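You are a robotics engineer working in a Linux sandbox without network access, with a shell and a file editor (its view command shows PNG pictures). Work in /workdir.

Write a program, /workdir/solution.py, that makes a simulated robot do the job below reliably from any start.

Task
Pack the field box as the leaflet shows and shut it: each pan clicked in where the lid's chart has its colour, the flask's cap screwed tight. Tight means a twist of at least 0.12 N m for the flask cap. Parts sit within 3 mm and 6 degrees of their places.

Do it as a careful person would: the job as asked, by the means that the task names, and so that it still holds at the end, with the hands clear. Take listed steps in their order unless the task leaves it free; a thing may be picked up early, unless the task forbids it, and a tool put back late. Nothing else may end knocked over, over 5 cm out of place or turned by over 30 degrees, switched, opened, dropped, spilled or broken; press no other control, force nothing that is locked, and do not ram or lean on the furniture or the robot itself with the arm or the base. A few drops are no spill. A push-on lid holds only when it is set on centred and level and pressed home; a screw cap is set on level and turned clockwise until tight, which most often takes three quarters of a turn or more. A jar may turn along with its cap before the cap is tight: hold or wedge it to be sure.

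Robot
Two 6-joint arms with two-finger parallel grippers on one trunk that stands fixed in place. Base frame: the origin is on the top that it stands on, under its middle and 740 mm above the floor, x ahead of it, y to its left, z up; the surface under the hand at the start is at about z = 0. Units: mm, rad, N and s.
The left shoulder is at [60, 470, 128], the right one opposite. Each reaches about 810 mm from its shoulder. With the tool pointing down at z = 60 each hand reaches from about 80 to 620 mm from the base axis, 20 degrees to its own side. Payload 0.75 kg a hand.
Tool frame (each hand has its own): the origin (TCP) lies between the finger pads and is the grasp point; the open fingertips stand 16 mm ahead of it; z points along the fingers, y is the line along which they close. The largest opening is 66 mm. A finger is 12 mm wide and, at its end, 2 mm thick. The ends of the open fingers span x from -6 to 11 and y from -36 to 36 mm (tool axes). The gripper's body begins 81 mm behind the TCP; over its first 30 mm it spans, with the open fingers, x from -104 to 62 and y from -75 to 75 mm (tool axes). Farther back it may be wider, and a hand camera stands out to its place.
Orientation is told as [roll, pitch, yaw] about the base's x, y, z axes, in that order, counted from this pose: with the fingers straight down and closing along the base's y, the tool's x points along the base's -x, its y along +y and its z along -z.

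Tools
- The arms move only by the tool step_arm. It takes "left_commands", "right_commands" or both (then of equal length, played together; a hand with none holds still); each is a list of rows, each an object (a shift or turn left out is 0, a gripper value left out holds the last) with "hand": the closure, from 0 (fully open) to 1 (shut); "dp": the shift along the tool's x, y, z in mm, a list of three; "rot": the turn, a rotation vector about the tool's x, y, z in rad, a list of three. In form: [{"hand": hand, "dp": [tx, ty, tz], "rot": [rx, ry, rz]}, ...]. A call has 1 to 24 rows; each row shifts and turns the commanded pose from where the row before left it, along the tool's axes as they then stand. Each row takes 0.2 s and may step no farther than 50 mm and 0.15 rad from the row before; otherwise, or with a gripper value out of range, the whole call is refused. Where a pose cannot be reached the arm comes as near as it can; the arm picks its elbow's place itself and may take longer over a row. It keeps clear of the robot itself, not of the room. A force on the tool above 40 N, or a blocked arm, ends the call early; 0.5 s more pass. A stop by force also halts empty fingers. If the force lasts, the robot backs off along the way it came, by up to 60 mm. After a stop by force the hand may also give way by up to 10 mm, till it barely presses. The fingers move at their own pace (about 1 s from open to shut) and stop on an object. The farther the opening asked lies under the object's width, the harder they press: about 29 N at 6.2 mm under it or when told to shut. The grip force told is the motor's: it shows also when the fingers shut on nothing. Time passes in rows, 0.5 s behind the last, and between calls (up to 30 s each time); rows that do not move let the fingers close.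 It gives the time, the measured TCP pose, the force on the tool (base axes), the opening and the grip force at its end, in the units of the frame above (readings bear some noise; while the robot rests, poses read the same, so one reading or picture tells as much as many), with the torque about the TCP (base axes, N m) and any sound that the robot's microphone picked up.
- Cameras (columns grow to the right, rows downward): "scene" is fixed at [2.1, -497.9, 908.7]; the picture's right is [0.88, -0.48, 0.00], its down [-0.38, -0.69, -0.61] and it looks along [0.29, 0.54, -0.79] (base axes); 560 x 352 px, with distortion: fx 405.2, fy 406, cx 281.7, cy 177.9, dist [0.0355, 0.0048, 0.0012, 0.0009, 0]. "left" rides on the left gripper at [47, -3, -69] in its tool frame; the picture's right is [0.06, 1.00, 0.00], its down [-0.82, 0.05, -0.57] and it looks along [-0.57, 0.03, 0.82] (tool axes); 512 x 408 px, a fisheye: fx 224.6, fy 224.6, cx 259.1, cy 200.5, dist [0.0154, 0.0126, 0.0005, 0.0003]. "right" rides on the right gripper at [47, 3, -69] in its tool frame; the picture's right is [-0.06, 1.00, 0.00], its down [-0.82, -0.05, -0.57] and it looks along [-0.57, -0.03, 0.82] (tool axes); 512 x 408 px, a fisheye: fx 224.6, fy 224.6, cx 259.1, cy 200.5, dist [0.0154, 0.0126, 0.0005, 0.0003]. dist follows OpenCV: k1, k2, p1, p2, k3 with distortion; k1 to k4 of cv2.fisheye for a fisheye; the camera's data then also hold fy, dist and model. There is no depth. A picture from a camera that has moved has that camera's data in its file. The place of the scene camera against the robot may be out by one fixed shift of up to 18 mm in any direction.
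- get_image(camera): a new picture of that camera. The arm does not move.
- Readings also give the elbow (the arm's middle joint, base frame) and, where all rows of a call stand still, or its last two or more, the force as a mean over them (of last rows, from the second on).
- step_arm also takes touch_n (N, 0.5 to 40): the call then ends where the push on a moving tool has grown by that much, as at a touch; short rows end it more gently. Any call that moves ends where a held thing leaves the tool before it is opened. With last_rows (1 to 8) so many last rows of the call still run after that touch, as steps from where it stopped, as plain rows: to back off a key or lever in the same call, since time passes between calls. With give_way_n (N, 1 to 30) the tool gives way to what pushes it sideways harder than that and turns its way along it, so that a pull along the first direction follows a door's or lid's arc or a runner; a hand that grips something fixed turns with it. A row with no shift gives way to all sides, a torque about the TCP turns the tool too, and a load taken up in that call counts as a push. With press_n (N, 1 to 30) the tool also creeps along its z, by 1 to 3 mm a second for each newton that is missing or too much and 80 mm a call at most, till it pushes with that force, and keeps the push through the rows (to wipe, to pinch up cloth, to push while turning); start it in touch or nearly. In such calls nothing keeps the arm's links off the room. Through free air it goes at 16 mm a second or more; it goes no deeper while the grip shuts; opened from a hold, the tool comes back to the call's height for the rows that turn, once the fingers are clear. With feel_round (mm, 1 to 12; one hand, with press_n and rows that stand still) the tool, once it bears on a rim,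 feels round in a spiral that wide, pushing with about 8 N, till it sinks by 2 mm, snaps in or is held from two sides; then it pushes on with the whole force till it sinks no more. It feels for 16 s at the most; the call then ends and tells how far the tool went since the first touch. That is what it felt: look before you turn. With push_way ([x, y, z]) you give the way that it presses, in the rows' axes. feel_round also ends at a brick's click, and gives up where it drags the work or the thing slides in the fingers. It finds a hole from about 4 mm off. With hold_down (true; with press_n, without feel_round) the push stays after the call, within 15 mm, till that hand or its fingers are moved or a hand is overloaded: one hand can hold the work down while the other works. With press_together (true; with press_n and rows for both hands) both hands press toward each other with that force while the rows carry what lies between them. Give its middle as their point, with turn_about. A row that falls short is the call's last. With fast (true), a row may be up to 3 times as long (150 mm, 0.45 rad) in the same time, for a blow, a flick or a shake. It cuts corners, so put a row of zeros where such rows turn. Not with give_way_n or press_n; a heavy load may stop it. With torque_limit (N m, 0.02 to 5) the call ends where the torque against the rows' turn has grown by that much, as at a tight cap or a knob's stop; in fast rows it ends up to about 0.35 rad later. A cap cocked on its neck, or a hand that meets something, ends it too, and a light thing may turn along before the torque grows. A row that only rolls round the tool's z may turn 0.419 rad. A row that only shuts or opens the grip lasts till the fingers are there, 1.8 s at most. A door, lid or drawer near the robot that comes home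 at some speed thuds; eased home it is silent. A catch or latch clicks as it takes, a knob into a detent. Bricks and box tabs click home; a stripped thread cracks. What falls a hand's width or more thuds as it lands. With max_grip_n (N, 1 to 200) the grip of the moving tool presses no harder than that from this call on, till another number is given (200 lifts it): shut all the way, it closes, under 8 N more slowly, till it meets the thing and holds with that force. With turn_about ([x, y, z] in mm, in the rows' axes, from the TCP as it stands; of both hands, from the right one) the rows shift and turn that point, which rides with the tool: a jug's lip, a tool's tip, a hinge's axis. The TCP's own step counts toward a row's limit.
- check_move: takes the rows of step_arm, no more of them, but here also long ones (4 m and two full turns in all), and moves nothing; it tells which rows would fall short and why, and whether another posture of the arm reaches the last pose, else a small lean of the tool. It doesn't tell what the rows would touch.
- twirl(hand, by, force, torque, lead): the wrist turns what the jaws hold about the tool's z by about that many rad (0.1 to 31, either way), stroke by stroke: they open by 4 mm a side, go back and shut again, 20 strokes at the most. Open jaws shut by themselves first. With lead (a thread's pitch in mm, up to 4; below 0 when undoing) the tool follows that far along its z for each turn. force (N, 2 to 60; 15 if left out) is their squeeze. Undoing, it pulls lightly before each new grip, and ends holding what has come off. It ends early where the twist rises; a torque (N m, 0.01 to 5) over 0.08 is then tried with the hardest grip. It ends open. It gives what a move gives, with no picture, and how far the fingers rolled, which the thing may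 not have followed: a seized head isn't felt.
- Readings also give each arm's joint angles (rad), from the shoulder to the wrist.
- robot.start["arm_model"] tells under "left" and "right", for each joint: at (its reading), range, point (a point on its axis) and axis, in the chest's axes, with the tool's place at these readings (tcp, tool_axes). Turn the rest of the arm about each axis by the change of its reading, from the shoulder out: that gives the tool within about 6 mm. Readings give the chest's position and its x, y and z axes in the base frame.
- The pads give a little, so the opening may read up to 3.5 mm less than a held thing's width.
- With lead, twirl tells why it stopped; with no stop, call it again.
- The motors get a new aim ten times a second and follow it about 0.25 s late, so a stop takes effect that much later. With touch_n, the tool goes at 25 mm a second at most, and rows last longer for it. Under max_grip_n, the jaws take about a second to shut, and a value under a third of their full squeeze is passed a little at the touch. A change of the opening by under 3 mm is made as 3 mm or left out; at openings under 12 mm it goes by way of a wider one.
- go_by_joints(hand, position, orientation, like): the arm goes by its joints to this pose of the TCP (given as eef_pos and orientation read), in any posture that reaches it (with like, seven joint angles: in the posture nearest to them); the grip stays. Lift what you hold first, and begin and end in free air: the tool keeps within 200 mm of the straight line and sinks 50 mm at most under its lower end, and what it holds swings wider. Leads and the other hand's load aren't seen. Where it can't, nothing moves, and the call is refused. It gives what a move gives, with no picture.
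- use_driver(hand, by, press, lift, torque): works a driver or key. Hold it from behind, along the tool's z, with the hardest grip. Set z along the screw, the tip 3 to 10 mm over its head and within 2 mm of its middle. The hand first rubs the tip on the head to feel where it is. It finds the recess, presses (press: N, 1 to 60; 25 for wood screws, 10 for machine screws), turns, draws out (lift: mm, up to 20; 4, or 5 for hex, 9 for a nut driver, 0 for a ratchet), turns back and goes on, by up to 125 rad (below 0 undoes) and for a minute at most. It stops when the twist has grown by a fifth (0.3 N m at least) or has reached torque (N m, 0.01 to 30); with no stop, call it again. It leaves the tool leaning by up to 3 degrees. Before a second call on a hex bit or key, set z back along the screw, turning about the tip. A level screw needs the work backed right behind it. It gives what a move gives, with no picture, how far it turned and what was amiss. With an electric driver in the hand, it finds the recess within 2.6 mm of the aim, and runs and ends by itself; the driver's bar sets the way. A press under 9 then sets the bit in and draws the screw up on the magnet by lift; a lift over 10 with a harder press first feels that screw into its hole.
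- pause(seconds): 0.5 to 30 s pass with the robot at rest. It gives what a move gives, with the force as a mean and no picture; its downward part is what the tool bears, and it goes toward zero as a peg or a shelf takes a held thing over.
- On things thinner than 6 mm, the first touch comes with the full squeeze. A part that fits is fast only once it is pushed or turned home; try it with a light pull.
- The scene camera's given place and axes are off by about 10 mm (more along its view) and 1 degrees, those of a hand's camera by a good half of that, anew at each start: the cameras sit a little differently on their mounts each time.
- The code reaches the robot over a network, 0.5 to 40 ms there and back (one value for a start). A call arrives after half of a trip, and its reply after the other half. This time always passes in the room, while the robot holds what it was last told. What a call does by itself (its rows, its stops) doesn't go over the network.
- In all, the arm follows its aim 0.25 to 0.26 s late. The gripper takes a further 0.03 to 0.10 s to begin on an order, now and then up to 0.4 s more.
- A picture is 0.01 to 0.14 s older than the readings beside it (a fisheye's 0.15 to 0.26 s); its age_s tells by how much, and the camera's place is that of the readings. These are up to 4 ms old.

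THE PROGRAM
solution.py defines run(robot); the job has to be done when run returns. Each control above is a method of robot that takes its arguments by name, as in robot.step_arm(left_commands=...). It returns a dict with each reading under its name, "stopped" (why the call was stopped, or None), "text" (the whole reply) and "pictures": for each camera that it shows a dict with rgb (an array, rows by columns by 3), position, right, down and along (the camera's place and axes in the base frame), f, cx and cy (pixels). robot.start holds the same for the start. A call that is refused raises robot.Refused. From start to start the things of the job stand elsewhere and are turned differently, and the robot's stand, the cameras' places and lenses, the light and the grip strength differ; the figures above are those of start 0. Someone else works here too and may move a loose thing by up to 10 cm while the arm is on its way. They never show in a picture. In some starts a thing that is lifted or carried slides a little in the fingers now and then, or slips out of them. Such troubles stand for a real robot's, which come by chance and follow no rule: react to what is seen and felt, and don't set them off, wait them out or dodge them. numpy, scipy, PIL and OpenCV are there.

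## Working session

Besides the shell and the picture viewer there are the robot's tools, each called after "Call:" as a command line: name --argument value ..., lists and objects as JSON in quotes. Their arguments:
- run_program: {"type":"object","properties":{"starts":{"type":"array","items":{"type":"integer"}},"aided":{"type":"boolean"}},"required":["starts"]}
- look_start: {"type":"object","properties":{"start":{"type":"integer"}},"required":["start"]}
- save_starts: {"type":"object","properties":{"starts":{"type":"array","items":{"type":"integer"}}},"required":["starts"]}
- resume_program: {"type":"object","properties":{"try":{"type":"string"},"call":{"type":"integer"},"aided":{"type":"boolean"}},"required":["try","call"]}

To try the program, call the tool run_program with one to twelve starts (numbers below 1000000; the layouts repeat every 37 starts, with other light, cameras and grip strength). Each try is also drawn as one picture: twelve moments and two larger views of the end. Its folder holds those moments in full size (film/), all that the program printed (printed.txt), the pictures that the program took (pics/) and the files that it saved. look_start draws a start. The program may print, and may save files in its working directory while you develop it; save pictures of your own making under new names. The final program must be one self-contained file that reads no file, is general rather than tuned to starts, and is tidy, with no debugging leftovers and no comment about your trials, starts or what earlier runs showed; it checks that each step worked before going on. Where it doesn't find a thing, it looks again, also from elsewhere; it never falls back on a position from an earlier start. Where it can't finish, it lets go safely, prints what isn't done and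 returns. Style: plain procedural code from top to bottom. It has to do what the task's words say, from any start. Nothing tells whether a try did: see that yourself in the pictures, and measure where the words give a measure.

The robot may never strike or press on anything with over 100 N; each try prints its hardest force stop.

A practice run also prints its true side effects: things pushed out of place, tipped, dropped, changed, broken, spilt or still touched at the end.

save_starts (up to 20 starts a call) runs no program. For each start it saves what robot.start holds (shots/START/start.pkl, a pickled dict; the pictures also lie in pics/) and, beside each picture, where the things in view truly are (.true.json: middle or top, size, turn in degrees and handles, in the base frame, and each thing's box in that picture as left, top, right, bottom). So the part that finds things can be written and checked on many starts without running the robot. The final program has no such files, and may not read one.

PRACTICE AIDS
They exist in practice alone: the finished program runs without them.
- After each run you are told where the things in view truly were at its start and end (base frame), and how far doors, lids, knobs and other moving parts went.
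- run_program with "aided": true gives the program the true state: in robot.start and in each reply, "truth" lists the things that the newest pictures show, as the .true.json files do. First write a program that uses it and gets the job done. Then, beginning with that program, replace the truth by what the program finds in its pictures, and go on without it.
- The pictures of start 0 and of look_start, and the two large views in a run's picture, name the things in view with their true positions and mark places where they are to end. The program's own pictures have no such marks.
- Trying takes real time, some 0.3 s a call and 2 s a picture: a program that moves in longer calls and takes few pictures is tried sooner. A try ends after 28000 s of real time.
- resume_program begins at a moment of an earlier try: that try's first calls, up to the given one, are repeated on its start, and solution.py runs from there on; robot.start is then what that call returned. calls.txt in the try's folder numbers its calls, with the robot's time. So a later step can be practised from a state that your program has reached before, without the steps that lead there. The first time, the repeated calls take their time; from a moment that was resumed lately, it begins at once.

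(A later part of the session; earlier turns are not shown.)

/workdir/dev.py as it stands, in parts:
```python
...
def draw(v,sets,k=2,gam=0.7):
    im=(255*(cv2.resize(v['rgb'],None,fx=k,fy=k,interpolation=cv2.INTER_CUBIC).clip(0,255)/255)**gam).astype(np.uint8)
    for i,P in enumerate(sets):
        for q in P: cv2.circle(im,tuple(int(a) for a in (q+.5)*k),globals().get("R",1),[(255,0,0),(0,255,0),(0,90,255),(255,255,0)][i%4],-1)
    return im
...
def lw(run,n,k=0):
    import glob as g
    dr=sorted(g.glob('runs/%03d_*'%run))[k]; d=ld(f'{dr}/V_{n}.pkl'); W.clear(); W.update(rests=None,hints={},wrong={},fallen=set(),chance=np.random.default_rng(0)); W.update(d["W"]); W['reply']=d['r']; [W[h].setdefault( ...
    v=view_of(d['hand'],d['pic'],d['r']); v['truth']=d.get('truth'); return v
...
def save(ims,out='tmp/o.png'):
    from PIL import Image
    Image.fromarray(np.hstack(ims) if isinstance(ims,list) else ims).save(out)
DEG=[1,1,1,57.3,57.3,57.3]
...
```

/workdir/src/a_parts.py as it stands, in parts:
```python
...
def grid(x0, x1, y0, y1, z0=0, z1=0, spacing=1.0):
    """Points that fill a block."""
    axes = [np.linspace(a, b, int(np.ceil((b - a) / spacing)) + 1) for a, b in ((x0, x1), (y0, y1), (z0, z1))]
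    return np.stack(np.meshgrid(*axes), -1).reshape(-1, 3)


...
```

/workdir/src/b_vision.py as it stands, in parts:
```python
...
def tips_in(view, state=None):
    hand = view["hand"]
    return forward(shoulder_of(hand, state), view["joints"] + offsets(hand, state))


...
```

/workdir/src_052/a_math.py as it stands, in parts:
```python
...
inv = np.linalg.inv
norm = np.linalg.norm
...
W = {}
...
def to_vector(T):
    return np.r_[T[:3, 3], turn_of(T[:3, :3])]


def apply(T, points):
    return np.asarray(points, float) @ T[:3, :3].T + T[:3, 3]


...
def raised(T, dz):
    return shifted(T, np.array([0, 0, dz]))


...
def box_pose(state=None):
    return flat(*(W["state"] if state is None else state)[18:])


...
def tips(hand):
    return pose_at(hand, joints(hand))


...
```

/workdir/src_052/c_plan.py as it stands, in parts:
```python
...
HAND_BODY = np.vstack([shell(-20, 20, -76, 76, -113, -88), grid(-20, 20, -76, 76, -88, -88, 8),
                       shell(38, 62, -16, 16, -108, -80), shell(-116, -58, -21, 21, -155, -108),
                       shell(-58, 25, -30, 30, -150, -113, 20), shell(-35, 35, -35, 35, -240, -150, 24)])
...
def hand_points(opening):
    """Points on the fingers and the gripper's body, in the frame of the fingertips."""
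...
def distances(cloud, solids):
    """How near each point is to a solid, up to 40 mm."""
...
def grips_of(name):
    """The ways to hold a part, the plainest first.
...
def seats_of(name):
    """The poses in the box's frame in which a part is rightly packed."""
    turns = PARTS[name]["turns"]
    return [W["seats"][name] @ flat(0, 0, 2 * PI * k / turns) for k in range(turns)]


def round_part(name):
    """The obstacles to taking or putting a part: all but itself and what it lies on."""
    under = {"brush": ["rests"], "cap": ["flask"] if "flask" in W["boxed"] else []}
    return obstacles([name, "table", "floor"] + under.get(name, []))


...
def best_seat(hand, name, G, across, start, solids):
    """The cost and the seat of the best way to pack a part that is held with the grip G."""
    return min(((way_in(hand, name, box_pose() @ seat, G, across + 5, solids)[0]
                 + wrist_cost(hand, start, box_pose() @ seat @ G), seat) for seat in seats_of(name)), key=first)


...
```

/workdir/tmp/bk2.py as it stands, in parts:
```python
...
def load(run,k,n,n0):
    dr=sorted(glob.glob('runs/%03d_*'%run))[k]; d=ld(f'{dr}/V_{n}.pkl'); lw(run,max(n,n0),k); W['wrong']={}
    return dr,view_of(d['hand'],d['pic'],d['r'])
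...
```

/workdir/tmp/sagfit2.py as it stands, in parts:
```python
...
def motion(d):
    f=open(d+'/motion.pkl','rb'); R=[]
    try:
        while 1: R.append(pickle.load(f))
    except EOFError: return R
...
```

```bash
cd /workdir && cat tmp/seq.py; cat src/c_plan.py; grep -n "TROUBLE" -B14 runs/053_start42/log.txt | grep -A14 -B14 "TROUBLE cap" | cut -c1-200 | tail -24
```

```text
import sys,glob
from PIL import Image,ImageDraw
d=sys.argv[1]; a,b=int(sys.argv[2]),int(sys.argv[3])
fs=[f for f in sorted(glob.glob(d+'/pics/*.png')) if a<=int(f.split('/')[-1].split('_')[0])<=b]
w,h,n=330,263,6
o=Image.new('RGB',(w*n,h*((len(fs)+n-1)//n)))
for i,f in enumerate(fs):
    m=Image.open(f).convert('RGB').resize((w,h)); ImageDraw.Draw(m).text((4,4),f.split('/')[-1],fill=(255,255,0)); o.paste(m,(w*(i%n),h*(i//n)))
o.save(sys.argv[4])


# ---------------------------------------------------------------- planning

OPEN_WIDTH, PAD_MIDDLE, REACH, RELAY_COST = 66.0, 3.5, 599.0, 7.0
EXITS = np.vstack([[0, 0, 35], ring(0, 0, 30, 30, 8)[:, :3], ring(0, 0, 20, 55, 8)[:, :3]])


def shell(x0, x1, y0, y1, z0, z1, spacing=14):
    points = grid(x0, x1, y0, y1, z0, z1, spacing)
    return points[(np.isclose(points, [x0, y0, z0]) | np.isclose(points, [x1, y1, z1])).any(1)]


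# The fingers' rail, the two cameras, the motor and the wrist.
HAND_BODY = np.vstack([shell(-20, 20, -76, 76, -113, -88), grid(-20, 20, -76, 76, -88, -88, 8),
                       shell(38, 62, -16, 16, -108, -80), shell(-116, -58, -21, 21, -155, -108),
                       shell(-58, 25, -30, 30, -150, -113, 20), shell(-35, 35, -35, 35, -240, -150, 24)])
# Heights and radii of the zone round an arm's base that the robot does not send the hand into.
KEEP_OUT = ([0, 35, 70, 110], [77, 115, 117, 75])


@functools.lru_cache(maxsize=64)
def hand_points(opening):
    """Points on the fingers and the gripper's body, in the frame of the fingertips."""
    points = [HAND_BODY]
    for h in (0, 3, 7, 12, 18, 25, 33, 42, 52, 63, 75):
        k = min(h, 63)
        rim = grid(-1 - 0.4 * k, 9.5 + 0.35 * k, opening / 2 + 0.09 * k, opening / 2 + 2 + 0.43 * k, -h, -h, 5 + h / 4)
        points += [rim, rim * [1, -1, 1]]
    return np.vstack(points)


def obstacles(skip=()):
    """All that an arm has to keep clear of, but for the things named."""
    solids, box = furniture(), box_pose()
    if W["lid"] is not None:
        solids += [(name, T, half + 3) for name, T, half in lid_solids()]
        solids += [solid("floor", box, -133, 133, -73, 73, 0, 7)]
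        solids += [solid("box", box, *block) for block in (
            (-133, 133, -73, -70, 0, 13), (-133, 133, 70, 78, 0, 15), (-133, -130, -73, 73, 0, 13),
            (130, 133, -73, 73, 0, 13), (25, 31, 11.5, 17.5, 0, 31), (-123.5, -117.5, 11.5, 17.5, 0, 31),
            (25, 28, -61, -44, 0, 17), (-119, -116, -61, -44, 0, 17),
            (-20.5, -14.5, -61.5, -43.5, 0, 16), (-76.5, -70.5, -61.5, -43.5, 0, 16))]
    for name in [*W["loose"], *W["boxed"]]:
        solids += part_solids(name, place_of(name))
    return [s for s in solids if s[0] not in skip]


def distances(cloud, solids):
    """How near each point is to a solid, up to 40 mm."""
    least = np.full(len(cloud), 40.0)
    low, high = cloud.min(0), cloud.max(0)
    for _, T, half in solids:
        extent = abs(T[:3, :3]) @ half + 40
        if (T[:3, 3] + extent > low).all() and (T[:3, 3] - extent < high).all():
            outside = abs((cloud - T[:3, 3]) @ T[:3, :3]) - half
            least = np.minimum(least, norm(np.maximum(outside, 0), axis=1) + np.minimum(outside.max(1), 0))
    return least


def room_at_base(hand, q, points):
    """How far points of the hand, where the robot reckons them to be, are outside that zone."""
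    cloud = apply(forward(SHOULDER[hand], q - offsets(hand)), points)
    radii = norm((cloud - SHOULDER[hand])[:, :2], axis=1)
    return (radii - np.interp(cloud[:, 2], *KEEP_OUT)).min() - W[hand]["shy"]


def clearances(hand, angles, points, solids):
    """For each set of joint angles, how near the points on the hand and the forearm come to a solid."""
    rooms = []
    for q in angles:
        elbow, wrist, T = arm_points(shoulder_of(hand), q)
        cloud = np.vstack([apply(T, points), np.linspace(elbow, wrist, 12) - [0, 0, 28]])
        low = cloud[:, 2] < T[2, 3] + 45
        rooms.append(min(room_at_base(hand, q, points),
                         *(distances(half, solids).min() for half in (cloud[low], cloud[~low]) if len(half))))
    return np.array(rooms)


def stretch(hand, T):
    return norm(apply(T, [0, 0, -WRIST_TO_TCP - TCP_TO_TIP]) - shoulder_of(hand))


def within_limits(hand, q):
    return np.clip(q, JOINT_LOW + offsets(hand), JOINT_HIGH + offsets(hand))


def within_reach(hand, T):
    q = joints_for(hand, T)
    return stretch(hand, T) < REACH and (q == within_limits(hand, q)).all()


def part_points(name):
    x, y, z = np.array(PARTS[name]["size"]) / [2, 2, 1]
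    return shell(-x, x, -y, y, 0, z, 11)


def rise_of(name):
    """How far the hand goes straight up from a part's place before it may go sideways."""
    part = PARTS[name]
    return max(part["entry"] + 8, part["size"][2] - part["hold"] + 5)


def way_out(hand, start, points, solids, room=6):
    """How awkward it is to get from a tight pose to a roomy one, and that pose."""
    best = (np.inf, None)
    for shift in EXITS:
        way = [shifted(start, share * shift) for share in (0.3, 0.65, 1)]
        if within_reach(hand, way[-1]):
            rooms = clearances(hand, [joints_for(hand, P) for P in way], points, solids)
            lack = max(0, *([min(room, 6), 10, 18] - rooms))
            if rooms.min() > min(0, room):
                best = min(best, (lack ** 2 / 30 + norm(shift[:2]) / 200, way[-1]), key=first)
            if lack == 0:
                break
    return best


def way_in(hand, name, T, G, opening, solids):
    """How awkward it is to come down to a part at T with the grip G, and the roomy pose to come from.

    A wall between the fingers, which they might pinch with the part, counts heavily.
    """
    poses = [raised(T @ G, share * rise_of(name)) for share in (0.05, 0.5, 1)]
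    if not all(within_reach(hand, P) for P in poses):
        return np.inf, None
    points = hand_points(opening)
    room = clearances(hand, [joints_for(hand, P) for P in poses], points, solids).min()
    if room < -2.5:
        return np.inf, None
    cost, gate = way_out(hand, poses[-1], np.vstack([points, apply(inv(G), part_points(name))]), solids, room)
    swept = apply(T @ G, grid(PAD_MIDDLE, PAD_MIDDLE, -opening / 2, opening / 2, 2, 2, 2))
    pinch = max(0, 1 - distances(swept, [s for s in solids if s[0] in ("tray", "box")]).min())
    cost += max(0, 6 - room) ** 2 / 8 + 6 * max(0, 0.5 - room) + 15 * pinch
    return cost + (max(0, stretch(hand, poses[0]) - 560) / 22) ** 2, gate


@functools.lru_cache(maxsize=None)
def grips_of(name):
    """The ways to hold a part, the plainest first.

    G is the pose of the fingertips in the part's frame and `across` the part's width between them.
    They come down at `start` to a width of `span`; where that is askew, the part turns as they close.
    """
    part, grips = PARTS[name], []
    for (axis, place, across, cost, skew), lean, roll, lift in itertools.product(
            [(*grip, 0) for grip in part["grips"]] + part.get("askew", []),
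            np.radians([0, 10, -10, 20, -20, 30, -30, 37, -37]), np.radians([0, 15, -15]), (0, 3)):
        if roll and (across > 20 or abs(lean) > 0.4) or (roll or lift) and (skew or name == "brush"):
            continue
        height = part["hold"] + lift + 4 * abs(np.sin(lean)) + abs(np.sin(roll)) * (across / 2 - 2)
        cost += (lean / 0.25) ** 2 + (roll / 0.15) ** 2 + lift * (2 if name == "tube" else 1)
        span = min(OPEN_WIDTH - 9, round(across / np.cos(skew) + 20 * abs(np.tan(skew))))
        for yaw in np.arange(0, 2 * PI, PI / 6 if name == "cap" else PI) + (1 - axis) * PI / 2:
            G, start = (pose(rot_z(yaw + more) @ DOWN @ rot_x(roll) @ rot_y(lean), (place, 0, height))
                        @ pose(t=(-PAD_MIDDLE, 0, 0)) for more in (0, skew))
            grips.append({"cost": cost, "G": G, "across": across, "start": start, "span": span})
    return sorted(grips, key=lambda grip: grip["cost"])


def seats_of(name):
    """The poses in the box's frame in which a part is rightly packed."""
    turns = PARTS[name]["turns"]
    return [W["seats"][name] @ flat(0, 0, 2 * PI * k / turns) for k in range(turns)]


def round_part(name):
    """The obstacles to taking or putting a part: all but itself and what it lies on."""
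    under = {"brush": ["rests"], "cap": ["flask"] if "flask" in W["boxed"] else []}
    return obstacles([name, "table", "floor"] + under.get(name, []))


def wrist_cost(hand, a, b):
    return 0.15 * abs(joints_for(hand, a)[5] - joints_for(hand, b)[5])


def best_seat(hand, name, G, across, start, solids):
    """The cost and the seat of the best way to pack a part that is held with the grip G."""
    return min(((way_in(hand, name, box_pose() @ seat, G, across + 5, solids)[0]
                 + wrist_cost(hand, start, box_pose() @ seat @ G), seat) for seat in seats_of(name)), key=first)


def free_spots(name):
    """Poses in which a part can be laid down in the open, those between the arms first."""
    solids, points = obstacles((name, "table")), part_points(name)
    spots = sorted(grid(90, 450, -390, 390, spacing=30),
                   key=lambda p: max(norm(p[:2] - SHOULDER[hand][:2]) for hand in HANDS) + max(0, 160 - p[0]))
    for spot in spots:
        for yaw in np.arange(0, 2 * PI / min(2, PARTS[name]["turns"]), PI / 4):
            T = flat(*spot[:2], yaw, support(spot))
            if distances(apply(T, points), solids).min() > 14:
                yield T


def plan_move(name):
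    """The hand to take a part with, the number of its grip, and the spot to lay it down on for a better grip.

    The spot is None if the part can go straight to its seat.
    """
    def at_spot(cost, hand, index):
        return cost + way_in(hand, name, spot, grips[index]["G"], grips[index]["across"] + 9, solids)[0], hand, index

    T, solids, grips = place_of(name), round_part(name), grips_of(name)
    takes, puts, best = [], [], (np.inf,)
    for hand, (index, grip) in itertools.product(HANDS, enumerate(grips)):
        if grip["cost"] < best[0]:
            take, put = way_in(hand, name, T, grip["start"], grip["span"] + 9, solids)[0], np.inf
            take += W["failed"].get((name, hand, index), 0)
            if grip["cost"] < 7:
                put = best_seat(hand, name, grip["G"], grip["across"], T @ grip["G"], solids)[0]
            takes.append((grip["cost"] + take, hand, index))
            puts.append((grip["cost"] + put, hand, index))
            best = min(best, (grip["cost"] + take + put, hand, index, None), key=first)
    takes, puts = (sorted(way for way in ways if way[0] < np.inf)[:6] for ways in (takes, puts))
    direct = best  #dev
    for spot in itertools.islice(free_spots(name), 160 if takes and puts else 0):
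        if best[0] < takes[0][0] + puts[0][0] + RELAY_COST + 1.5:
            break
        lay, lift = (min(at_spot(*way) for way in ways) for ways in (takes, puts))
        best = min(best, (lay[0] + lift[0] + RELAY_COST, *lay[1:], spot), key=first)
    note("plan", name, best[0], direct[0], best[1:3], to_vector(grips[best[2]]["start"]) if best[0] < np.inf else None, best[-1] if best[-1] is None or best[0] == np.inf else best[-1][:3, 3])  #dev
    if best[0] == np.inf:
        mark_missing(name, T[:3, 3])
        raise Trouble("no arm can take the %s to its place" % name)
    return best[1:]


def between(hand, a, b, stride):
    """Joint angles evenly spaced from a to b, with the hand's places about `stride` apart."""
    way = max(norm(pose_at(hand, a)[:3, 3] - pose_at(hand, b)[:3, 3]), abs(b - a)[[0, 3, 4, 5]].max() * 320,
              abs(b - a)[[1, 2]].max() * 150)
    return list(np.linspace(a, b, int(way / stride) + 2)[1:])


def at_height(hand, q, height):
    """The joint angles with the fingertips raised to a height, drawn in if that is out of reach."""
    T = pose_at(hand, q)
    T = raised(T, max(0, height - T[2, 3]))
    inward = unit((shoulder_of(hand) - T[:3, 3]) * [1, 1, 0])
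    while stretch(hand, T) > REACH - 4:
        T = shifted(T, 3 * inward)
    raised_angles = joints_for(hand, T)
    raised_angles[5] = q[5] + wrap(raised_angles[5] - q[5])
    return within_limits(hand, raised_angles)


def find_path(hand, start, goal, points, solids):
    """Joint angles that lead from start to goal clear of the solids, as low as they can, or None.

    Plain routes are tried first. If none is clear, the best of them is bent out of the way.
    """
    def path_of(stops, stride):
        return [q for a, b in zip(stops, stops[1:]) if abs(a - b).max() > 1e-3
                for q in between(hand, a, b, stride) + [b]]

    def lacks_on(stops):
        path = path_of(stops, 20) or [goal]
        places = np.array([pose_at(hand, q)[:3, 3] for q in path])
        wanted = np.min([room + 0.08 * norm(places - pose_at(hand, q)[:3, 3], axis=1) - 1.5
                         for q, room in zip((start, goal), ends)], 0)
        return np.maximum(0, np.minimum(20, wanted) - clearances(hand, path, points, solids))

    def routes():
        for height in (55, 80, 120, 165, 200, 240):
            a, b = at_height(hand, start, height), at_height(hand, goal, height)
            for middle in ((a + b) / 2, np.r_[b[:5], a[5]], np.r_[a[:5], b[5]]):
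                yield [start, a, middle, b, goal]
        for _ in range(200):
            bends = W["chance"].normal(size=(3, 6)) * [0.1, 0.1, 0.15, 0.1, 0.15, 0.4]
            bends *= (W["chance"].random((3, 1)) < 0.6) * min(1, 0.3 + lacks.max() / 20)
            yield [start, *within_limits(hand, best[1:4] + bends), goal]

    ends = np.minimum(20, clearances(hand, [start, goal], points, solids))
    if not lacks_on([start, goal]).any():
        return path_of([start, goal], 40)
    best, lacks = None, np.full(1, np.inf)
    for count, stops in enumerate(routes()):
        other = lacks_on(stops)
        if norm(other, 4) + 0.02 * len(other) < norm(lacks, 4) + 0.02 * len(lacks):
            best, lacks = stops, other
        if lacks.max() < max(0.3, 0.04 * count - 0.6):
            break
    note("path", count, lacks.max(), ends)  #dev
    return path_of(best, 40) if lacks.max() < 12 else None
681- 825.6   box 97 113 [-0.01 -0.71  0.61 -1.42 -0.65  0.29] None
682- 825.6 hover [ 0.02  0.3  12.14 -0.06  0.47 -0.21] [-2.89  0.04  2.02] None
683- 825.6   settle [-0.18  0.15  1.65 -0.39  0.28 -0.21] [-2.17 -5.86 -1.66] [ 4.03 11.92  9.26]
684- 826.9   lower [ 0.14 -0.91  2.51 -0.34  0.1  -0.06] [ 4.51  8.56 -0.73]
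685- 828.1   lower [ 0.04 -1.11  0.27 -0.2   0.44  0.04] [-3.05 -5.45 -0.16]
686- 829.0 look 98 right [342.8   52.37  32.23]
687- 829.0 held 1.00 [ 0.03 -0.06 -0.24 -0.25  0.07 -0.26]
688- 829.0   box 80 98 [-0.2  -0.16 -0.05 -1.05 -0.38  0.18] None
689- 829.0 hover [-0.01 -1.05  2.45 -0.02  0.34 -0.3 ] [-2.92  0.08  2.26] None
690- 833.1 look 99 right [343.72  55.45  84.14]
691- 833.1   box 153 173 [-0.69 -0.22  0.81 -0.25 -0.96  0.13] None
692- 833.1 after cap 1.00 [ 0.47 -0.62  0.86 -0.3  -0.63  0.04] None
693- 833.1 strokes (np.float64(5.061847643638226), 'left', np.float64(0.17453292519943295)) [270. 260. 250. 240. 230. 220. 210. 200. 190. 180. 170. 160. 150. 140.]
694- 847.5 path 9 0.00 [20. 20.]
695: 852.2 TROUBLE cap the left arm did not get where it should
```

```bash
cd /workdir && python3 - <<'E'
from dev import *
k=[d.split('_')[-1] for d in sorted(glob.glob('runs/053_*'))].index('start42')
ims=[]
for n in (65,66,69,77):
    v=lw(53,n,k); ims.append(draw(v,[],1.6))
save(np.vstack([np.hstack(ims[:2]),np.hstack(ims[2:])]))
v=lw(53,69,k)
print(to_vector(inv(box_pose())@tips_in(v))*DEG, v['joints'])
T=inv(box_pose())@tips_in(v); print(T)
E
```

```text
[  11.04  -10.05   19.34    1.74 -150.04   -0.33] [-1.02  0.81  1.04 -0.38  1.68 -0.82]
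[[ -0.87  -0.02  -0.5   11.04]
 [ -0.02   1.    -0.   -10.05]
 [  0.5    0.01  -0.87  19.34]
 [  0.     0.     0.     1.  ]]
```

View /workdir/tmp/o.png

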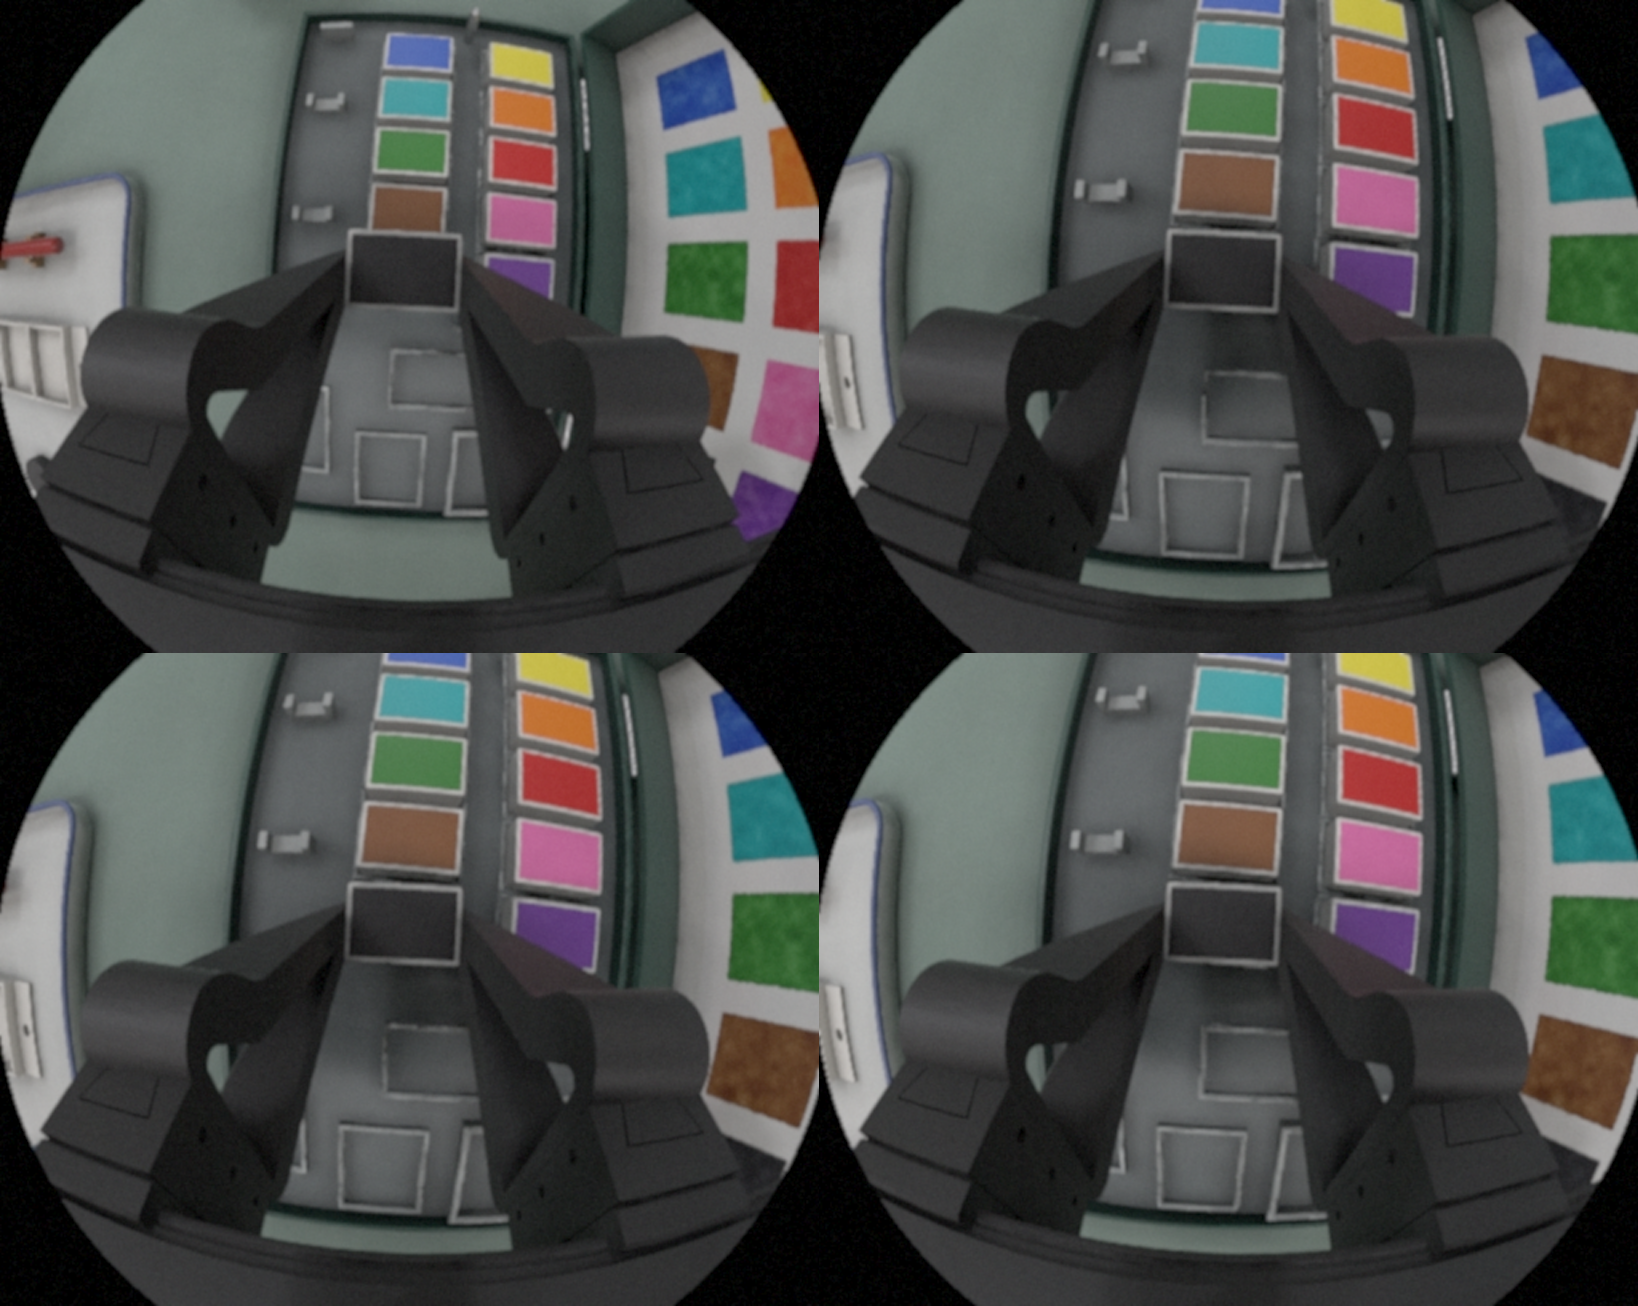

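```bash
cd /workdir && awk '$1>=646 && $1<=679' runs/053_start42/log.txt | cut -c1-200; awk '$1>=833 && $1<=880' runs/053_start42/log.txt | cut -c1-200 | head -30; grep -n "" runs/053_start42/calls.txt | awk '{print}' | sed -n '1,3p'; python3 - <<'E'
from dev import *
k=[d.split('_')[-1] for d in sorted(glob.glob('runs/053_*'))].index('start42')
v=lw(53,66,k); name,H=W['left']['held']; solids=round_part(name)
seat=best_seat('left',name,inv(H),32,tips('left'),solids); print(seat[0])
def dense(opening,step=3):
    P=[]
    for h in np.arange(0,60,step):
        rim=grid(-1-0.4*h,9.5+0.35*h,opening/2+0.09*h,opening/2+2+0.43*h,-h,-h,step); P+=[rim,rim*[1,-1,1]]
    return np.vstack(P)
print(len(hand_points(37)),len(HAND_BODY))
G=grips_of(name)[22]['G']
for T in (box_pose()@seat[1]@inv(H),min((box_pose()@s@G for s in seats_of(name)),key=lambda X:norm((X-tips('left'))[:3,:3]))):
  for z in (0,0.55,5,9,11):
    P=raised(T,z)
    print(z,[round(distances(apply(P,pts),solids).min(),2) for pts in (hand_points(37),hand_points(31),dense(37),dense(31),dense(31,1))])
E
```

```text
 646.5 TROUBLE black pan the black pan does not go into its place
 652.5 look 80 left [185.12 -56.08  52.65]
 652.5 held 1.00 [-0.02 -0.03  0.1  -0.    0.02  0.02]
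 652.5   settle [ 5.29  1.8  41.27  2.28 -3.33 -1.23] [-12.43  56.53  64.88] [ 5.64 18.7   4.8 ]
 653.7   settle [ 3.72 14.19 -3.83  2.33  0.87  3.26] [-14.69  63.15  53.94] [ 4.23 18.7   4.8 ]
 654.9   lower [2.38 8.24 1.68 1.38 0.63 2.87] [-1.3   5.05  7.37]
 659.4 plan black pan 0.19 0.19 ('left', 1) [-0.   -3.5   6.    2.22  2.22  0.  ] None
 667.0 look 81 left [170.03 -53.73  41.73]
 667.0 seen black pan 0.98 (array([ 2.98, -0.06, -3.08]), np.float64(0.0)) None
 667.0   settle [-11.42  -0.98  26.8    2.11   3.91  -0.39] [-20.71  17.96  70.  ] [ 4.23 18.7   4.8 ]
 668.3   settle [-2.57  0.   14.14  0.39  0.63 -0.43] [-20.32  21.58  70.  ] [ 3.99 16.44 12.78]
 669.2   settle [-0.15  5.98  6.3   1.29  0.8   0.03] [-22.6   25.01  70.  ] [ 2.62 18.58 13.6 ]
 670.2   settle [-1.91  6.41  3.09  1.71  0.58  0.25] [-22.8  26.2  70. ] [ 2.75 18.7  13.6 ]
 671.1   settle [-2.01  6.54  2.88  1.83  0.58 -0.03] [-22.8  26.2  70. ] [ 2.75 18.7  13.6 ]
 672.1   settle [-1.93  6.58  1.77  1.93  0.7  -0.14] [-22.8   25.57  70.  ] [ 2.75 18.31 13.6 ]
 673.0   settle [-1.91  5.73  4.6   1.87  0.19 -0.04] [-21.7   25.91  70.  ] [ 2.1 18.1 13.6]
 673.0   settle [-1.91  5.73 16.6   1.87  0.19 -0.04] [-21.7   25.91  70.  ] [ 2.1 18.1 13.6]
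 673.9   settle [-3.1   6.42  5.49  1.56  0.85  0.13] [-21.86  29.27  70.  ] [ 2.1 18.7 13.6]
 674.9   settle [-2.45  7.7   2.49  1.87  0.71  0.18] [-21.86  31.37  69.37] [ 2.1  18.7  13.21]
 674.9 TROUBLE black pan the fingers did not get round the black pan
 678.5 plan black pan 0.35 0.35 ('right', 0) [ 0.    3.5   6.    2.22 -2.22 -0.  ] None
 678.5 path 6 0.00 [20. 20.]
 833.1 look 99 right [343.72  55.45  84.14]
 833.1   box 153 173 [-0.69 -0.22  0.81 -0.25 -0.96  0.13] None
 833.1 after cap 1.00 [ 0.47 -0.62  0.86 -0.3  -0.63  0.04] None
 833.1 strokes (np.float64(5.061847643638226), 'left', np.float64(0.17453292519943295)) [270. 260. 250. 240. 230. 220. 210. 200. 190. 180. 170. 160. 150. 140.]
 847.5 path 9 0.00 [20. 20.]
 852.2 TROUBLE cap the left arm did not get where it should
 853.6 strokes (np.float64(5.061847643638226), 'left', np.float64(0.17453292519943295)) [270. 260. 250. 240. 230. 220. 210. 200. 190. 180. 170. 160. 150. 140.]
 856.7 look 100 left [327.27  31.09  94.72]
 856.7   box 162 176 [-1.3  -0.65 -1.14  0.18  0.54 -1.23] None
 856.7 cap 0.89 [ 0.04  0.32  0.29 -0.21  0.16  0.  ] [232.24  37.78   6.06] ([342.0, 60.0, 19.0], -103.0, 0, [5.0, 32.0], array([105.08,  42.73,  19.  ]))
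 856.7   settle [-19.53 -23.96  47.85  -1.57  -1.29   0.28] [ 0.75 31.91 -8.8 ] [ 2.1 18.7  4.8]
 858.4   settle [ 2.89  1.43 -0.67  0.15 -0.03  0.13] [-1.34 30.11 -6.49] [ 2.1  17.57  6.25]
 859.3   settle [-0.46  0.35  0.21  0.21  0.45  0.08] [-1.73 30.11 -5.59] [ 2.34 17.57  6.25]
 859.3 look 101 left [345.91  54.93  47.11]
 859.3   box 135 153 [-0.39  0.22 -0.67  0.92  0.68 -1.22] None
 859.3 cap 0.91 [ 0.01  0.05  0.74 -0.25  0.24 -0.  ] [232.05  38.06   6.06] ([342.0, 60.0, 19.0], -103.0, 0, [5.0, 32.0], array([105.08,  42.73,  19.  ]))
 859.3   settle [ 0.02  0.87 16.47  0.12  0.58  0.3 ] [-1.73 30.11 -5.59] [ 2.34 17.57  6.25]
 860.5   settle [ 0.39  0.63 -1.91  0.39  0.04 -0.07] [-1.65 27.6  -3.87] [ 2.29 16.    7.32]
 861.4   settle [ 0.48  0.08  0.18  0.27  0.07 -0.04] [-1.65 26.59 -1.87] [ 2.29 16.63  7.32]
 863.3 closed 35.50
 864.6   turn 1 260.00 0.06 [-5.15  7.23  0.17] [ 0.27 -0.3   0.14 -0.17  0.15  0.65]
 866.0   turn 2 250.00 0.07 [ 4.62 -6.12  0.44] [ 0.04  0.17  0.   -0.07  0.02  0.29]
 867.3   turn 3 240.00 0.04 [ 4.5  -7.13  0.13] [ 0.01  0.15  0.29  0.09 -0.07  0.51]
 868.6   turn 4 230.00 0.08 [ 4.13 -6.64 -0.24] [ 0.    0.09 -0.03 -0.08  0.04  0.61]
 870.0   turn 5 220.00 0.09 [ 4.32 -5.97 -0.08] [-0.08 -0.34 -0.11 -0.09 -0.16  0.4 ]
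 871.3   turn 6 210.00 0.06 [ 3.81 -6.45  0.26] [-0.24  0.   -0.27  0.08 -0.32  0.56]
 872.6   turn 7 200.00 0.09 [ 3.81 -6.73 -0.07] [-0.27  0.38 -0.11 -0.15  0.11  0.62]
 874.0   turn 8 190.00 0.03 [ 3.37 -6.1   0.24] [-0.34  0.17 -0.53 -0.18 -0.32  0.2 ]
 875.3   turn 9 180.00 0.08 [ 4.17 -5.78 -0.07] [-0.37  0.09 -0.15 -0.27 -0.01  0.69]
 876.7   turn 10 170.00 0.06 [ 3.16 -5.82 -0.23] [-0.67  0.03 -0.39  0.11 -0.19  0.61]
1:1 1.9 s step_arm
2:2 2.0 s get_image
3:3 3.8 s step_arm
4.563203828092557
706 506
0 [np.float64(0.39), np.float64(-1.31), np.float64(-2.17), np.float64(-2.18), np.float64(-2.84)]
0.55 [np.float64(0.39), np.float64(-1.31), np.float64(-2.17), np.float64(-2.18), np.float64(-2.84)]
5 [np.float64(0.39), np.float64(-1.31), np.float64(-2.17), np.float64(-2.18), np.float64(-2.74)]
9 [np.float64(0.39), np.float64(-1.07), np.float64(-1.07), np.float64(-1.07), np.float64(-1.07)]
11 [np.float64(1.01), np.float64(0.93), np.float64(0.93), np.float64(0.93), np.float64(0.26)]
0 [np.float64(0.59), np.float64(-1.93), np.float64(-1.95), np.float64(-1.95), np.float64(-2.79)]
0.55 [np.float64(0.59), np.float64(-1.93), np.float64(-1.95), np.float64(-1.95), np.float64(-2.79)]
5 [np.float64(0.59), np.float64(-1.93), np.float64(-1.93), np.float64(-1.93), np.float64(-2.6)]
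9 [np.float64(0.95), np.float64(0.74), np.float64(0.61), np.float64(0.61), np.float64(-0.24)]
11 [np.float64(2.8), np.float64(2.74), np.float64(0.96), np.float64(0.96), np.float64(0.96)]
```

```bash
cd /workdir; cat devlog.py | head -40; python3 - <<'E'
import glob,pickle,numpy as np,re
F=[];S=[]
for dr in sorted(glob.glob('runs/04[678]_*')+glob.glob('runs/05[23]_*')):
    s=[]
    for l in open(dr+'/log.txt'):
        m=re.match(r'\s*([\d.]+)\s+settle \[(.*?)\] \[(.*?)\]',l)
        if m: s.append([float(m[1])]+[float(x) for x in m[3].split()])
    s=np.array(s); 
    f=[]
    for p in glob.glob(dr+'/V_*.pkl'):
        d=pickle.load(open(p,'rb')); h=d['hand']; r=d['r']
        if r[h+'_eef_pos'][2]>55: f.append([r[h+'_wrist_force'][2],np.hypot(r[h+'_eef_pos'][0]-60,abs(r[h+'_eef_pos'][1])-470)])
    f=np.array(f); F.append(f)
    print(dr[5:],'sag min',s[:,1:].min(0),'max',s[:,1:].max(0),'fz %.1f %.1f'%(f[:,0].min(),f[:,0].max()))
F=np.vstack(F)
for a,b in ((0,200),(200,260),(260,320),(320,400),(400,700)):
    f=F[(F[:,1]>=a)&(F[:,1]<b),0]; print(a,b,len(f),np.percentile(f,[0,1,50,99,100]).round(1))
E
```

```text
import pickle, time
LOG = open('log.txt', 'w')
np.set_printoptions(precision=2, suppress=True, linewidth=220)
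def note(*a):
    print('%6.1f' % W['reply']['time'], *[('%.2f' % x if isinstance(x, float) else x) for x in a], file=LOG, flush=True)
def dump(name):
    pickle.dump({k: v for k, v in W.items() if k != 'robot'}, open(name + '.pkl', 'wb'))
_look = look
def look(hand):
    r = W["robot"].get_image(camera=hand); p = r["pictures"][hand]
    v = view_of(hand, p, W["reply"]); n = W['n'] = W.get('n', -1) + 1
    v['truth'] = W['truth'] = r.get('truth')
    keep = {k: x for k, x in W.items() if k not in ('robot', 'reply', 'views')}
    pickle.dump({'pic': p, 'r': {k: x for k, x in W['reply'].items() if k != 'pictures'}, 'truth': r.get('truth'), 'hand': hand, 'W': keep}, open('V_%d.pkl' % n, 'wb'))
    note('look', n, hand, tips(hand)[:3, 3])
    return v
def truth(name):
    for t in W.get('truth') or []:
        if name in t['name']:
            b = [x for x in W['truth'] if x['name'] == 'field box']
            c = apply(inv(flat(*b[0]['centre'][:2], np.radians(b[0]['yaw']))), t['centre']) if b else None
            return t['centre'], t['yaw'], t['tilt'], t['foot_top_z'], c
DEG = [1, 1, 1, 57.3, 57.3, 57.3]
_command = command
MOT = open('motion.pkl', 'wb')
def command(hand, angles, **o):
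    import sys
    f = sys._getframe(1); who = []
    while f and len(who) < 5: who.append(f.f_code.co_name); f = f.f_back
    rec = dict(hand=hand, q0=read_joints(hand, W['reply']), a0=backward(SHOULDER[hand], W[hand]['aim']), aims=np.array(angles) - offsets(hand), t0=W['reply']['time'], sag=W[hand]['sag'], play=W[hand]['play'], who=who, o=o, held=W[hand]['held'] and W[hand]['held'][0])
    try:
        return _command(hand, angles, **o)
    finally:
        rec.update(q1=read_joints(hand, W['reply']), t1=W['reply']['time'], force=force_on(hand), torque=W['reply'][hand + '_torque'], stopped=W['reply']['stopped'])
        pickle.dump(rec, MOT); MOT.flush()
def tilt_of(T): return np.arccos(np.clip(abs(T[2, 2]), 0, 1))
046_start12 sag min [ -8.89 -12.31 -29.9 ] max [ 5.86 26.97  9.6 ] fz -3.5 2.3
046_start14 sag min [ -8.34 -13.55  -7.52] max [ 5.15  4.35 11.12] fz -4.2 2.7
046_start18 sag min [ -9.12  -9.4  -36.17] max [ 9.45 13.7   7.22] fz -4.3 2.5
046_start5 sag min [ -5.4  -15.86 -16.77] max [ 7.15 19.27 13.55] fz -3.6 3.4
047_start16 sag min [ -5.5  -15.72 -19.48] max [ 5.07 11.4  10.35] fz -4.8 3.2
047_start19 sag min [-10.29 -10.23 -14.69] max [6.4  4.94 7.73] fz -4.2 3.1
047_start20 sag min [ -3.87  -8.47 -15.68] max [ 4.58  6.97 13.51] fz -3.5 2.7
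047_start21 sag min [-10.52 -16.5  -16.21] max [ 4.9   7.69 17.23] fz -3.8 2.7
047_start22 sag min [ -6.12  -8.93 -16.77] max [ 6.52 18.49 12.88] fz -4.3 3.1
048_start11 sag min [-11.55 -17.47 -29.52] max [ 7.84 15.26 20.65] fz -4.0 3.3
048_start13 sag min [ -8.38 -46.11 -11.99] max [ 4.96  7.12 70.  ] fz -3.8 3.2
048_start26 sag min [ -7.52  -7.81 -33.85] max [ 5.87 21.25 11.62] fz -4.1 2.8
048_start31 sag min [ -6.83 -14.76  -8.36] max [ 2.36 14.19 24.63] fz -4.1 2.8
048_start32 sag min [ -5.69  -8.34 -35.23] max [ 9.06 19.39 11.1 ] fz -4.5 2.8
052_start42 sag min [-13.85  -7.27  -3.56] max [0.97 4.26 7.79] fz -4.4 2.8
052_start57 sag min [ -2.63 -17.18 -12.7 ] max [ 9.41 19.77 16.88] fz -3.7 2.5
052_start64 sag min [ -9.39 -16.21 -15.3 ] max [ 8.88 10.21 36.25] fz -4.4 3.3
052_start65 sag min [-14.28 -22.25 -70.  ] max [ 7.81 36.17 11.48] fz -4.4 3.5
053_start102 sag min [ -6.13 -31.23  -8.79] max [12.45  3.81 41.59] fz -4.5 2.9
053_start42 sag min [-23.29 -14.14 -26.33] max [ 4.79 70.   70.  ] fz -3.4 2.7
053_start77 sag min [ -6.33 -15.31 -12.48] max [ 7.36 20.31 39.91] fz -4.3 3.0
0 200 35 [-1.8 -1.6  1.5  2.8  2.8]
200 260 221 [-3.  -2.4  0.5  3.   3.3]
260 320 160 [-3.5 -3.   0.7  3.   3.4]
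320 400 457 [-3.8 -3.2 -0.4  2.8  3.3]
400 700 1361 [-4.8 -4.1 -1.   2.7  3.5]
```

```bash
cd /workdir && cat > tmp/cont.py <<'E'
import glob,pickle,numpy as np,sys
np.set_printoptions(precision=1,suppress=True,linewidth=200)
def recs(dr):
    f=open(dr+'/motion.pkl','rb')
    while True:
        try: yield pickle.load(f)
        except Exception: return
if __name__=='__main__':
  for run in sys.argv[1:]:
    for dr in sorted(glob.glob('runs/%03d_*'%int(run))):
        for r in recs(dr):
            w=r['who']
            if not any(x in w for x in ('lower','bear','relax','turn_cap')) and (r['force'][2]>7 or r['force'][2]<-8 or r['stopped']):
                print(dr[5:],'%.0f'%r['t1'],r['hand'],[x for x in w if x not in('move_through','move_to','nudge')][:3],r['held'],r['force'],r['sag'][:3]*1e3,(r['stopped'] or '')[:40])
E
python3 tmp/cont.py 46 47 48 52 53 | cut -c1-190; grep -n "settle.*70\. *\]\|settle.*-70\." runs/048_start13/log.txt runs/052_start65/log.txt | head -8
```

```text
046_start12 769 left ['settle', 'grasp'] None [-2.5  1.8  7.7] [ 2.8 -4.   4.5] 
046_start12 770 left ['settle', 'grasp', 'move_part'] None [-4.7  3.1  8.4] [ 1.5 -2.4  4.1] 
046_start18 920 right ['settle', 'grasp'] None [ 0.1 -2.2 10.4] [ -0.5   4.7 -16.8] 
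047_start21 420 left ['settle', 'grasp'] None [ 0.5 -0.1 11.5] [-4.2 -1.6 -1. ] 
048_start11 831 left ['settle', 'grasp', 'move_part'] None [-4.6  3.   7.4] [-9.4  0.   3.3] 
048_start11 859 left ['settle', 'grasp'] None [-0.4 -2.2 12.6] [ -5.6  10.1 -25.6] 
048_start13 822 left ['settle', 'grasp'] None [-0.2  0.4  7.8] [  0.8  -4.7 -10.3] 
048_start26 723 left ['settle', 'grasp', 'move_part'] None [-5.7  1.9  7.5] [-3.8  5.  -6.1] 
048_start31 221 left ['settle', 'grasp'] None [-1.8  1.  20.6] [-4.9  1.5  0.9] 
048_start31 222 left ['settle', 'grasp', 'move_part'] None [-6.   3.1 21.7] [-4.9  6.7  3.7] 
053_start42 546 left ['settle', 'bring', 'put_in'] black pan [-5.  10.1  7.8] [ 0.5  4.6 10.2] 
053_start42 546 left ['settle', 'bring'] black pan [ 2.6 -2.4  7.8] [-1.   5.6 12.5] 
053_start42 548 left ['settle', 'set_down', 'put_in'] black pan [-3.7 10.7 15.3] [-1.   5.8 16.8] 
053_start42 549 left ['settle', 'set_down', 'put_in'] black pan [-2.9  8.4 20.6] [-2.6 10.6 15.3] 
053_start42 550 left ['settle', 'set_down', 'put_in'] black pan [-3.   9.  24.7] [-4.6 14.4 15.3] 
053_start42 550 left ['settle', 'set_down', 'put_in'] black pan [-6.2 16.3 24.5] [-6.2 17.2 16.8] 
053_start42 551 left ['settle', 'set_down', 'put_in'] black pan [-6.5 14.1 26.6] [-7.2 18.9 20.1] 
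053_start42 552 left ['settle', 'set_down'] black pan [-1.4  3.6 16.7] [-8.1 21.6 22.2] 
053_start42 556 left ['set_down', 'put_in', 'move_part'] black pan [-2.2  7.6 27.2] [-7.7 26.  21.9] 
053_start42 557 left ['settle', 'set_down', 'put_in'] black pan [-2.6 11.2 31.3] [-7.7 26.  21.9] 
053_start42 558 left ['settle', 'set_down', 'put_in'] black pan [-7.4 18.  30.4] [-8.8 29.4 22.8] 
053_start42 559 left ['settle', 'set_down', 'put_in'] black pan [-2.3  4.  -0.5] [-10.6  31.8  24.6] stopped in row 2 (left hand): the force 
053_start42 566 left ['set_down', 'put_in', 'move_part'] black pan [ 3.7 -3.8 14.2] [-10.6  31.8  24.6] 
053_start42 567 left ['settle', 'set_down'] black pan [-3.6  9.1 13.1] [-10.6  31.8  24.6] 
053_start42 568 left ['settle', 'set_down'] black pan [-6.1 12.7 13.5] [-12.  36.  22.] 
053_start42 569 left ['settle', 'set_down', 'put_in'] black pan [-0.3  8.9 17.1] [-12.4  39.   21.8] 
053_start42 570 left ['settle', 'set_down', 'put_in'] black pan [-1.4  7.2 20.6] [-12.4  41.9  21.8] 
053_start42 571 left ['settle', 'set_down', 'put_in'] black pan [-1.3  7.9 22.7] [-13.8  44.6  21.8] 
053_start42 572 left ['settle', 'set_down', 'put_in'] black pan [-2.5  8.8 23.2] [-15.1  47.5  21.8] 
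053_start42 576 left ['set_down', 'put_in', 'move_part'] black pan [-2.3  7.  21.8] [-16.2  50.6  20.9] 
053_start42 578 left ['settle', 'set_down'] black pan [-4.2 12.1 21.7] [-16.2  50.6  20.9] 
053_start42 579 left ['settle', 'set_down'] black pan [ 1.4  0.1 26.5] [-15.9  52.7  22.9] 
053_start42 580 left ['settle', 'set_down', 'put_in'] black pan [-4.1  9.6 24.3] [-16.7  55.8  22.6] 
053_start42 580 left ['settle', 'set_down', 'put_in'] black pan [-3.   5.6 26.5] [-16.7  57.8  24.6] 
053_start42 581 left ['settle', 'set_down', 'put_in'] black pan [-4.1  8.8 25.8] [-16.7  60.7  24.6] 
053_start42 582 left ['settle', 'set_down', 'put_in'] black pan [-1.3  7.1 28.5] [-16.7  62.4  26.9] 
053_start42 587 left ['set_down', 'put_in', 'move_part'] black pan [ 1.5 -0.1 31.5] [-16.7  65.5  26.9] 
053_start42 588 left ['settle', 'set_down'] black pan [-7.6 15.3 27.6] [-16.7  65.5  26.9] 
053_start42 589 left ['settle', 'set_down'] black pan [ 2.2  2.7 35.8] [-18.2  67.8  27.2] 
053_start42 590 left ['settle', 'set_down'] black pan [-6.  14.8 31.4] [-19.7  70.   27.2] 
053_start42 591 left ['settle', 'set_down'] black pan [ 2.4  4.2 38.5] [-20.7  70.   28.4] 
053_start42 592 left ['settle', 'set_down'] black pan [-2.7  4.9 -0.2] [-22.6  70.   28.4] stopped in row 2 (left hand): the force 
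053_start42 598 left ['set_down', 'put_in', 'move_part'] black pan [ 4.1 -3.9 13.8] [-22.6  70.   28.4] 
053_start42 599 left ['settle', 'set_down'] black pan [-4.4  5.9  8.1] [-22.6  70.   28.4] 
053_start42 600 left ['settle', 'set_down', 'put_in'] black pan [-1.3  1.3 12.9] [-23.3  70.   26.7] 
053_start42 601 left ['settle', 'set_down', 'put_in'] black pan [-0.7  2.2 15. ] [-23.3  70.   26.7] 
053_start42 602 left ['settle', 'set_down', 'put_in'] black pan [-0.8  0.9 15.4] [-23.3  70.   26.7] 
053_start42 603 left ['settle', 'set_down', 'put_in'] black pan [-2.8  5.4 13.7] [-22.1  70.   25.7] 
053_start42 604 left ['settle', 'set_down', 'put_in'] black pan [-2.7  3.6 14.5] [-22.1  70.   25.7] 
053_start42 622 left ['set_down', 'put_in', 'move_part'] black pan [ 2.5 -3.  12.2] [-22.1  70.   25.7] 
053_start42 623 left ['settle', 'set_down'] black pan [-5.8  8.7  8.5] [-22.1  70.   25.7] 
053_start42 624 left ['settle', 'set_down', 'put_in'] black pan [-0.4  2.4 14.4] [-21.9  70.   25.8] 
053_start42 625 left ['settle', 'set_down', 'put_in'] black pan [-0.3  2.5 14.2] [-21.9  70.   24.7] 
053_start42 626 left ['settle', 'set_down', 'put_in'] black pan [-4.1  9.  13.6] [-21.9  70.   24.7] 
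053_start42 627 left ['settle', 'set_down', 'put_in'] black pan [-4.2  8.3 13.5] [-21.9  70.   24.7] 
053_start42 628 left ['settle', 'set_down', 'put_in'] black pan [-4.2  7.9 13.4] [-21.9  70.   24.7] 
053_start42 646 left ['set_down', 'put_in', 'move_part'] black pan [ 1.7 -2.3 13.4] [-21.9  70.   24.7] 
053_start42 1053 left ['settle', 'grasp'] None [-1.5  2.1  7.5] [ -6.3  32.5 -12.1] 
053_start42 1054 left ['settle', 'grasp', 'move_part'] None [-5.7  2.3  7.8] [ -5.3  33.9 -11.6] 
runs/048_start13/log.txt:615: 793.4   settle [-21.49  25.31  42.35   0.53   0.13   0.2 ] [ -3.2  -46.11  70.  ] [ 5.59 12.01  6.09]
runs/052_start65/log.txt:697: 853.6   settle [-0.66 -0.99  2.57 -0.13  0.18 -0.05] [ -6.47  36.17 -70.  ] [ 2.16 12.04  6.79]
runs/052_start65/log.txt:702: 853.6   settle [-0.31 -0.84  4.59 -0.16  0.06  0.04] [ -6.47  36.17 -70.  ] [ 2.16 12.04  6.79]
runs/052_start65/log.txt:703: 854.9   settle [-0.82 -0.73 -1.24 -0.44  0.07  0.1 ] [ -6.47  35.49 -70.  ] [ 2.16 11.62  6.79]
runs/052_start65/log.txt:704: 855.8   settle [ 0.43 -0.54 -2.09 -0.42 -0.1   0.1 ] [ -6.47  33.92 -70.  ] [ 2.16 12.6   6.79]
```

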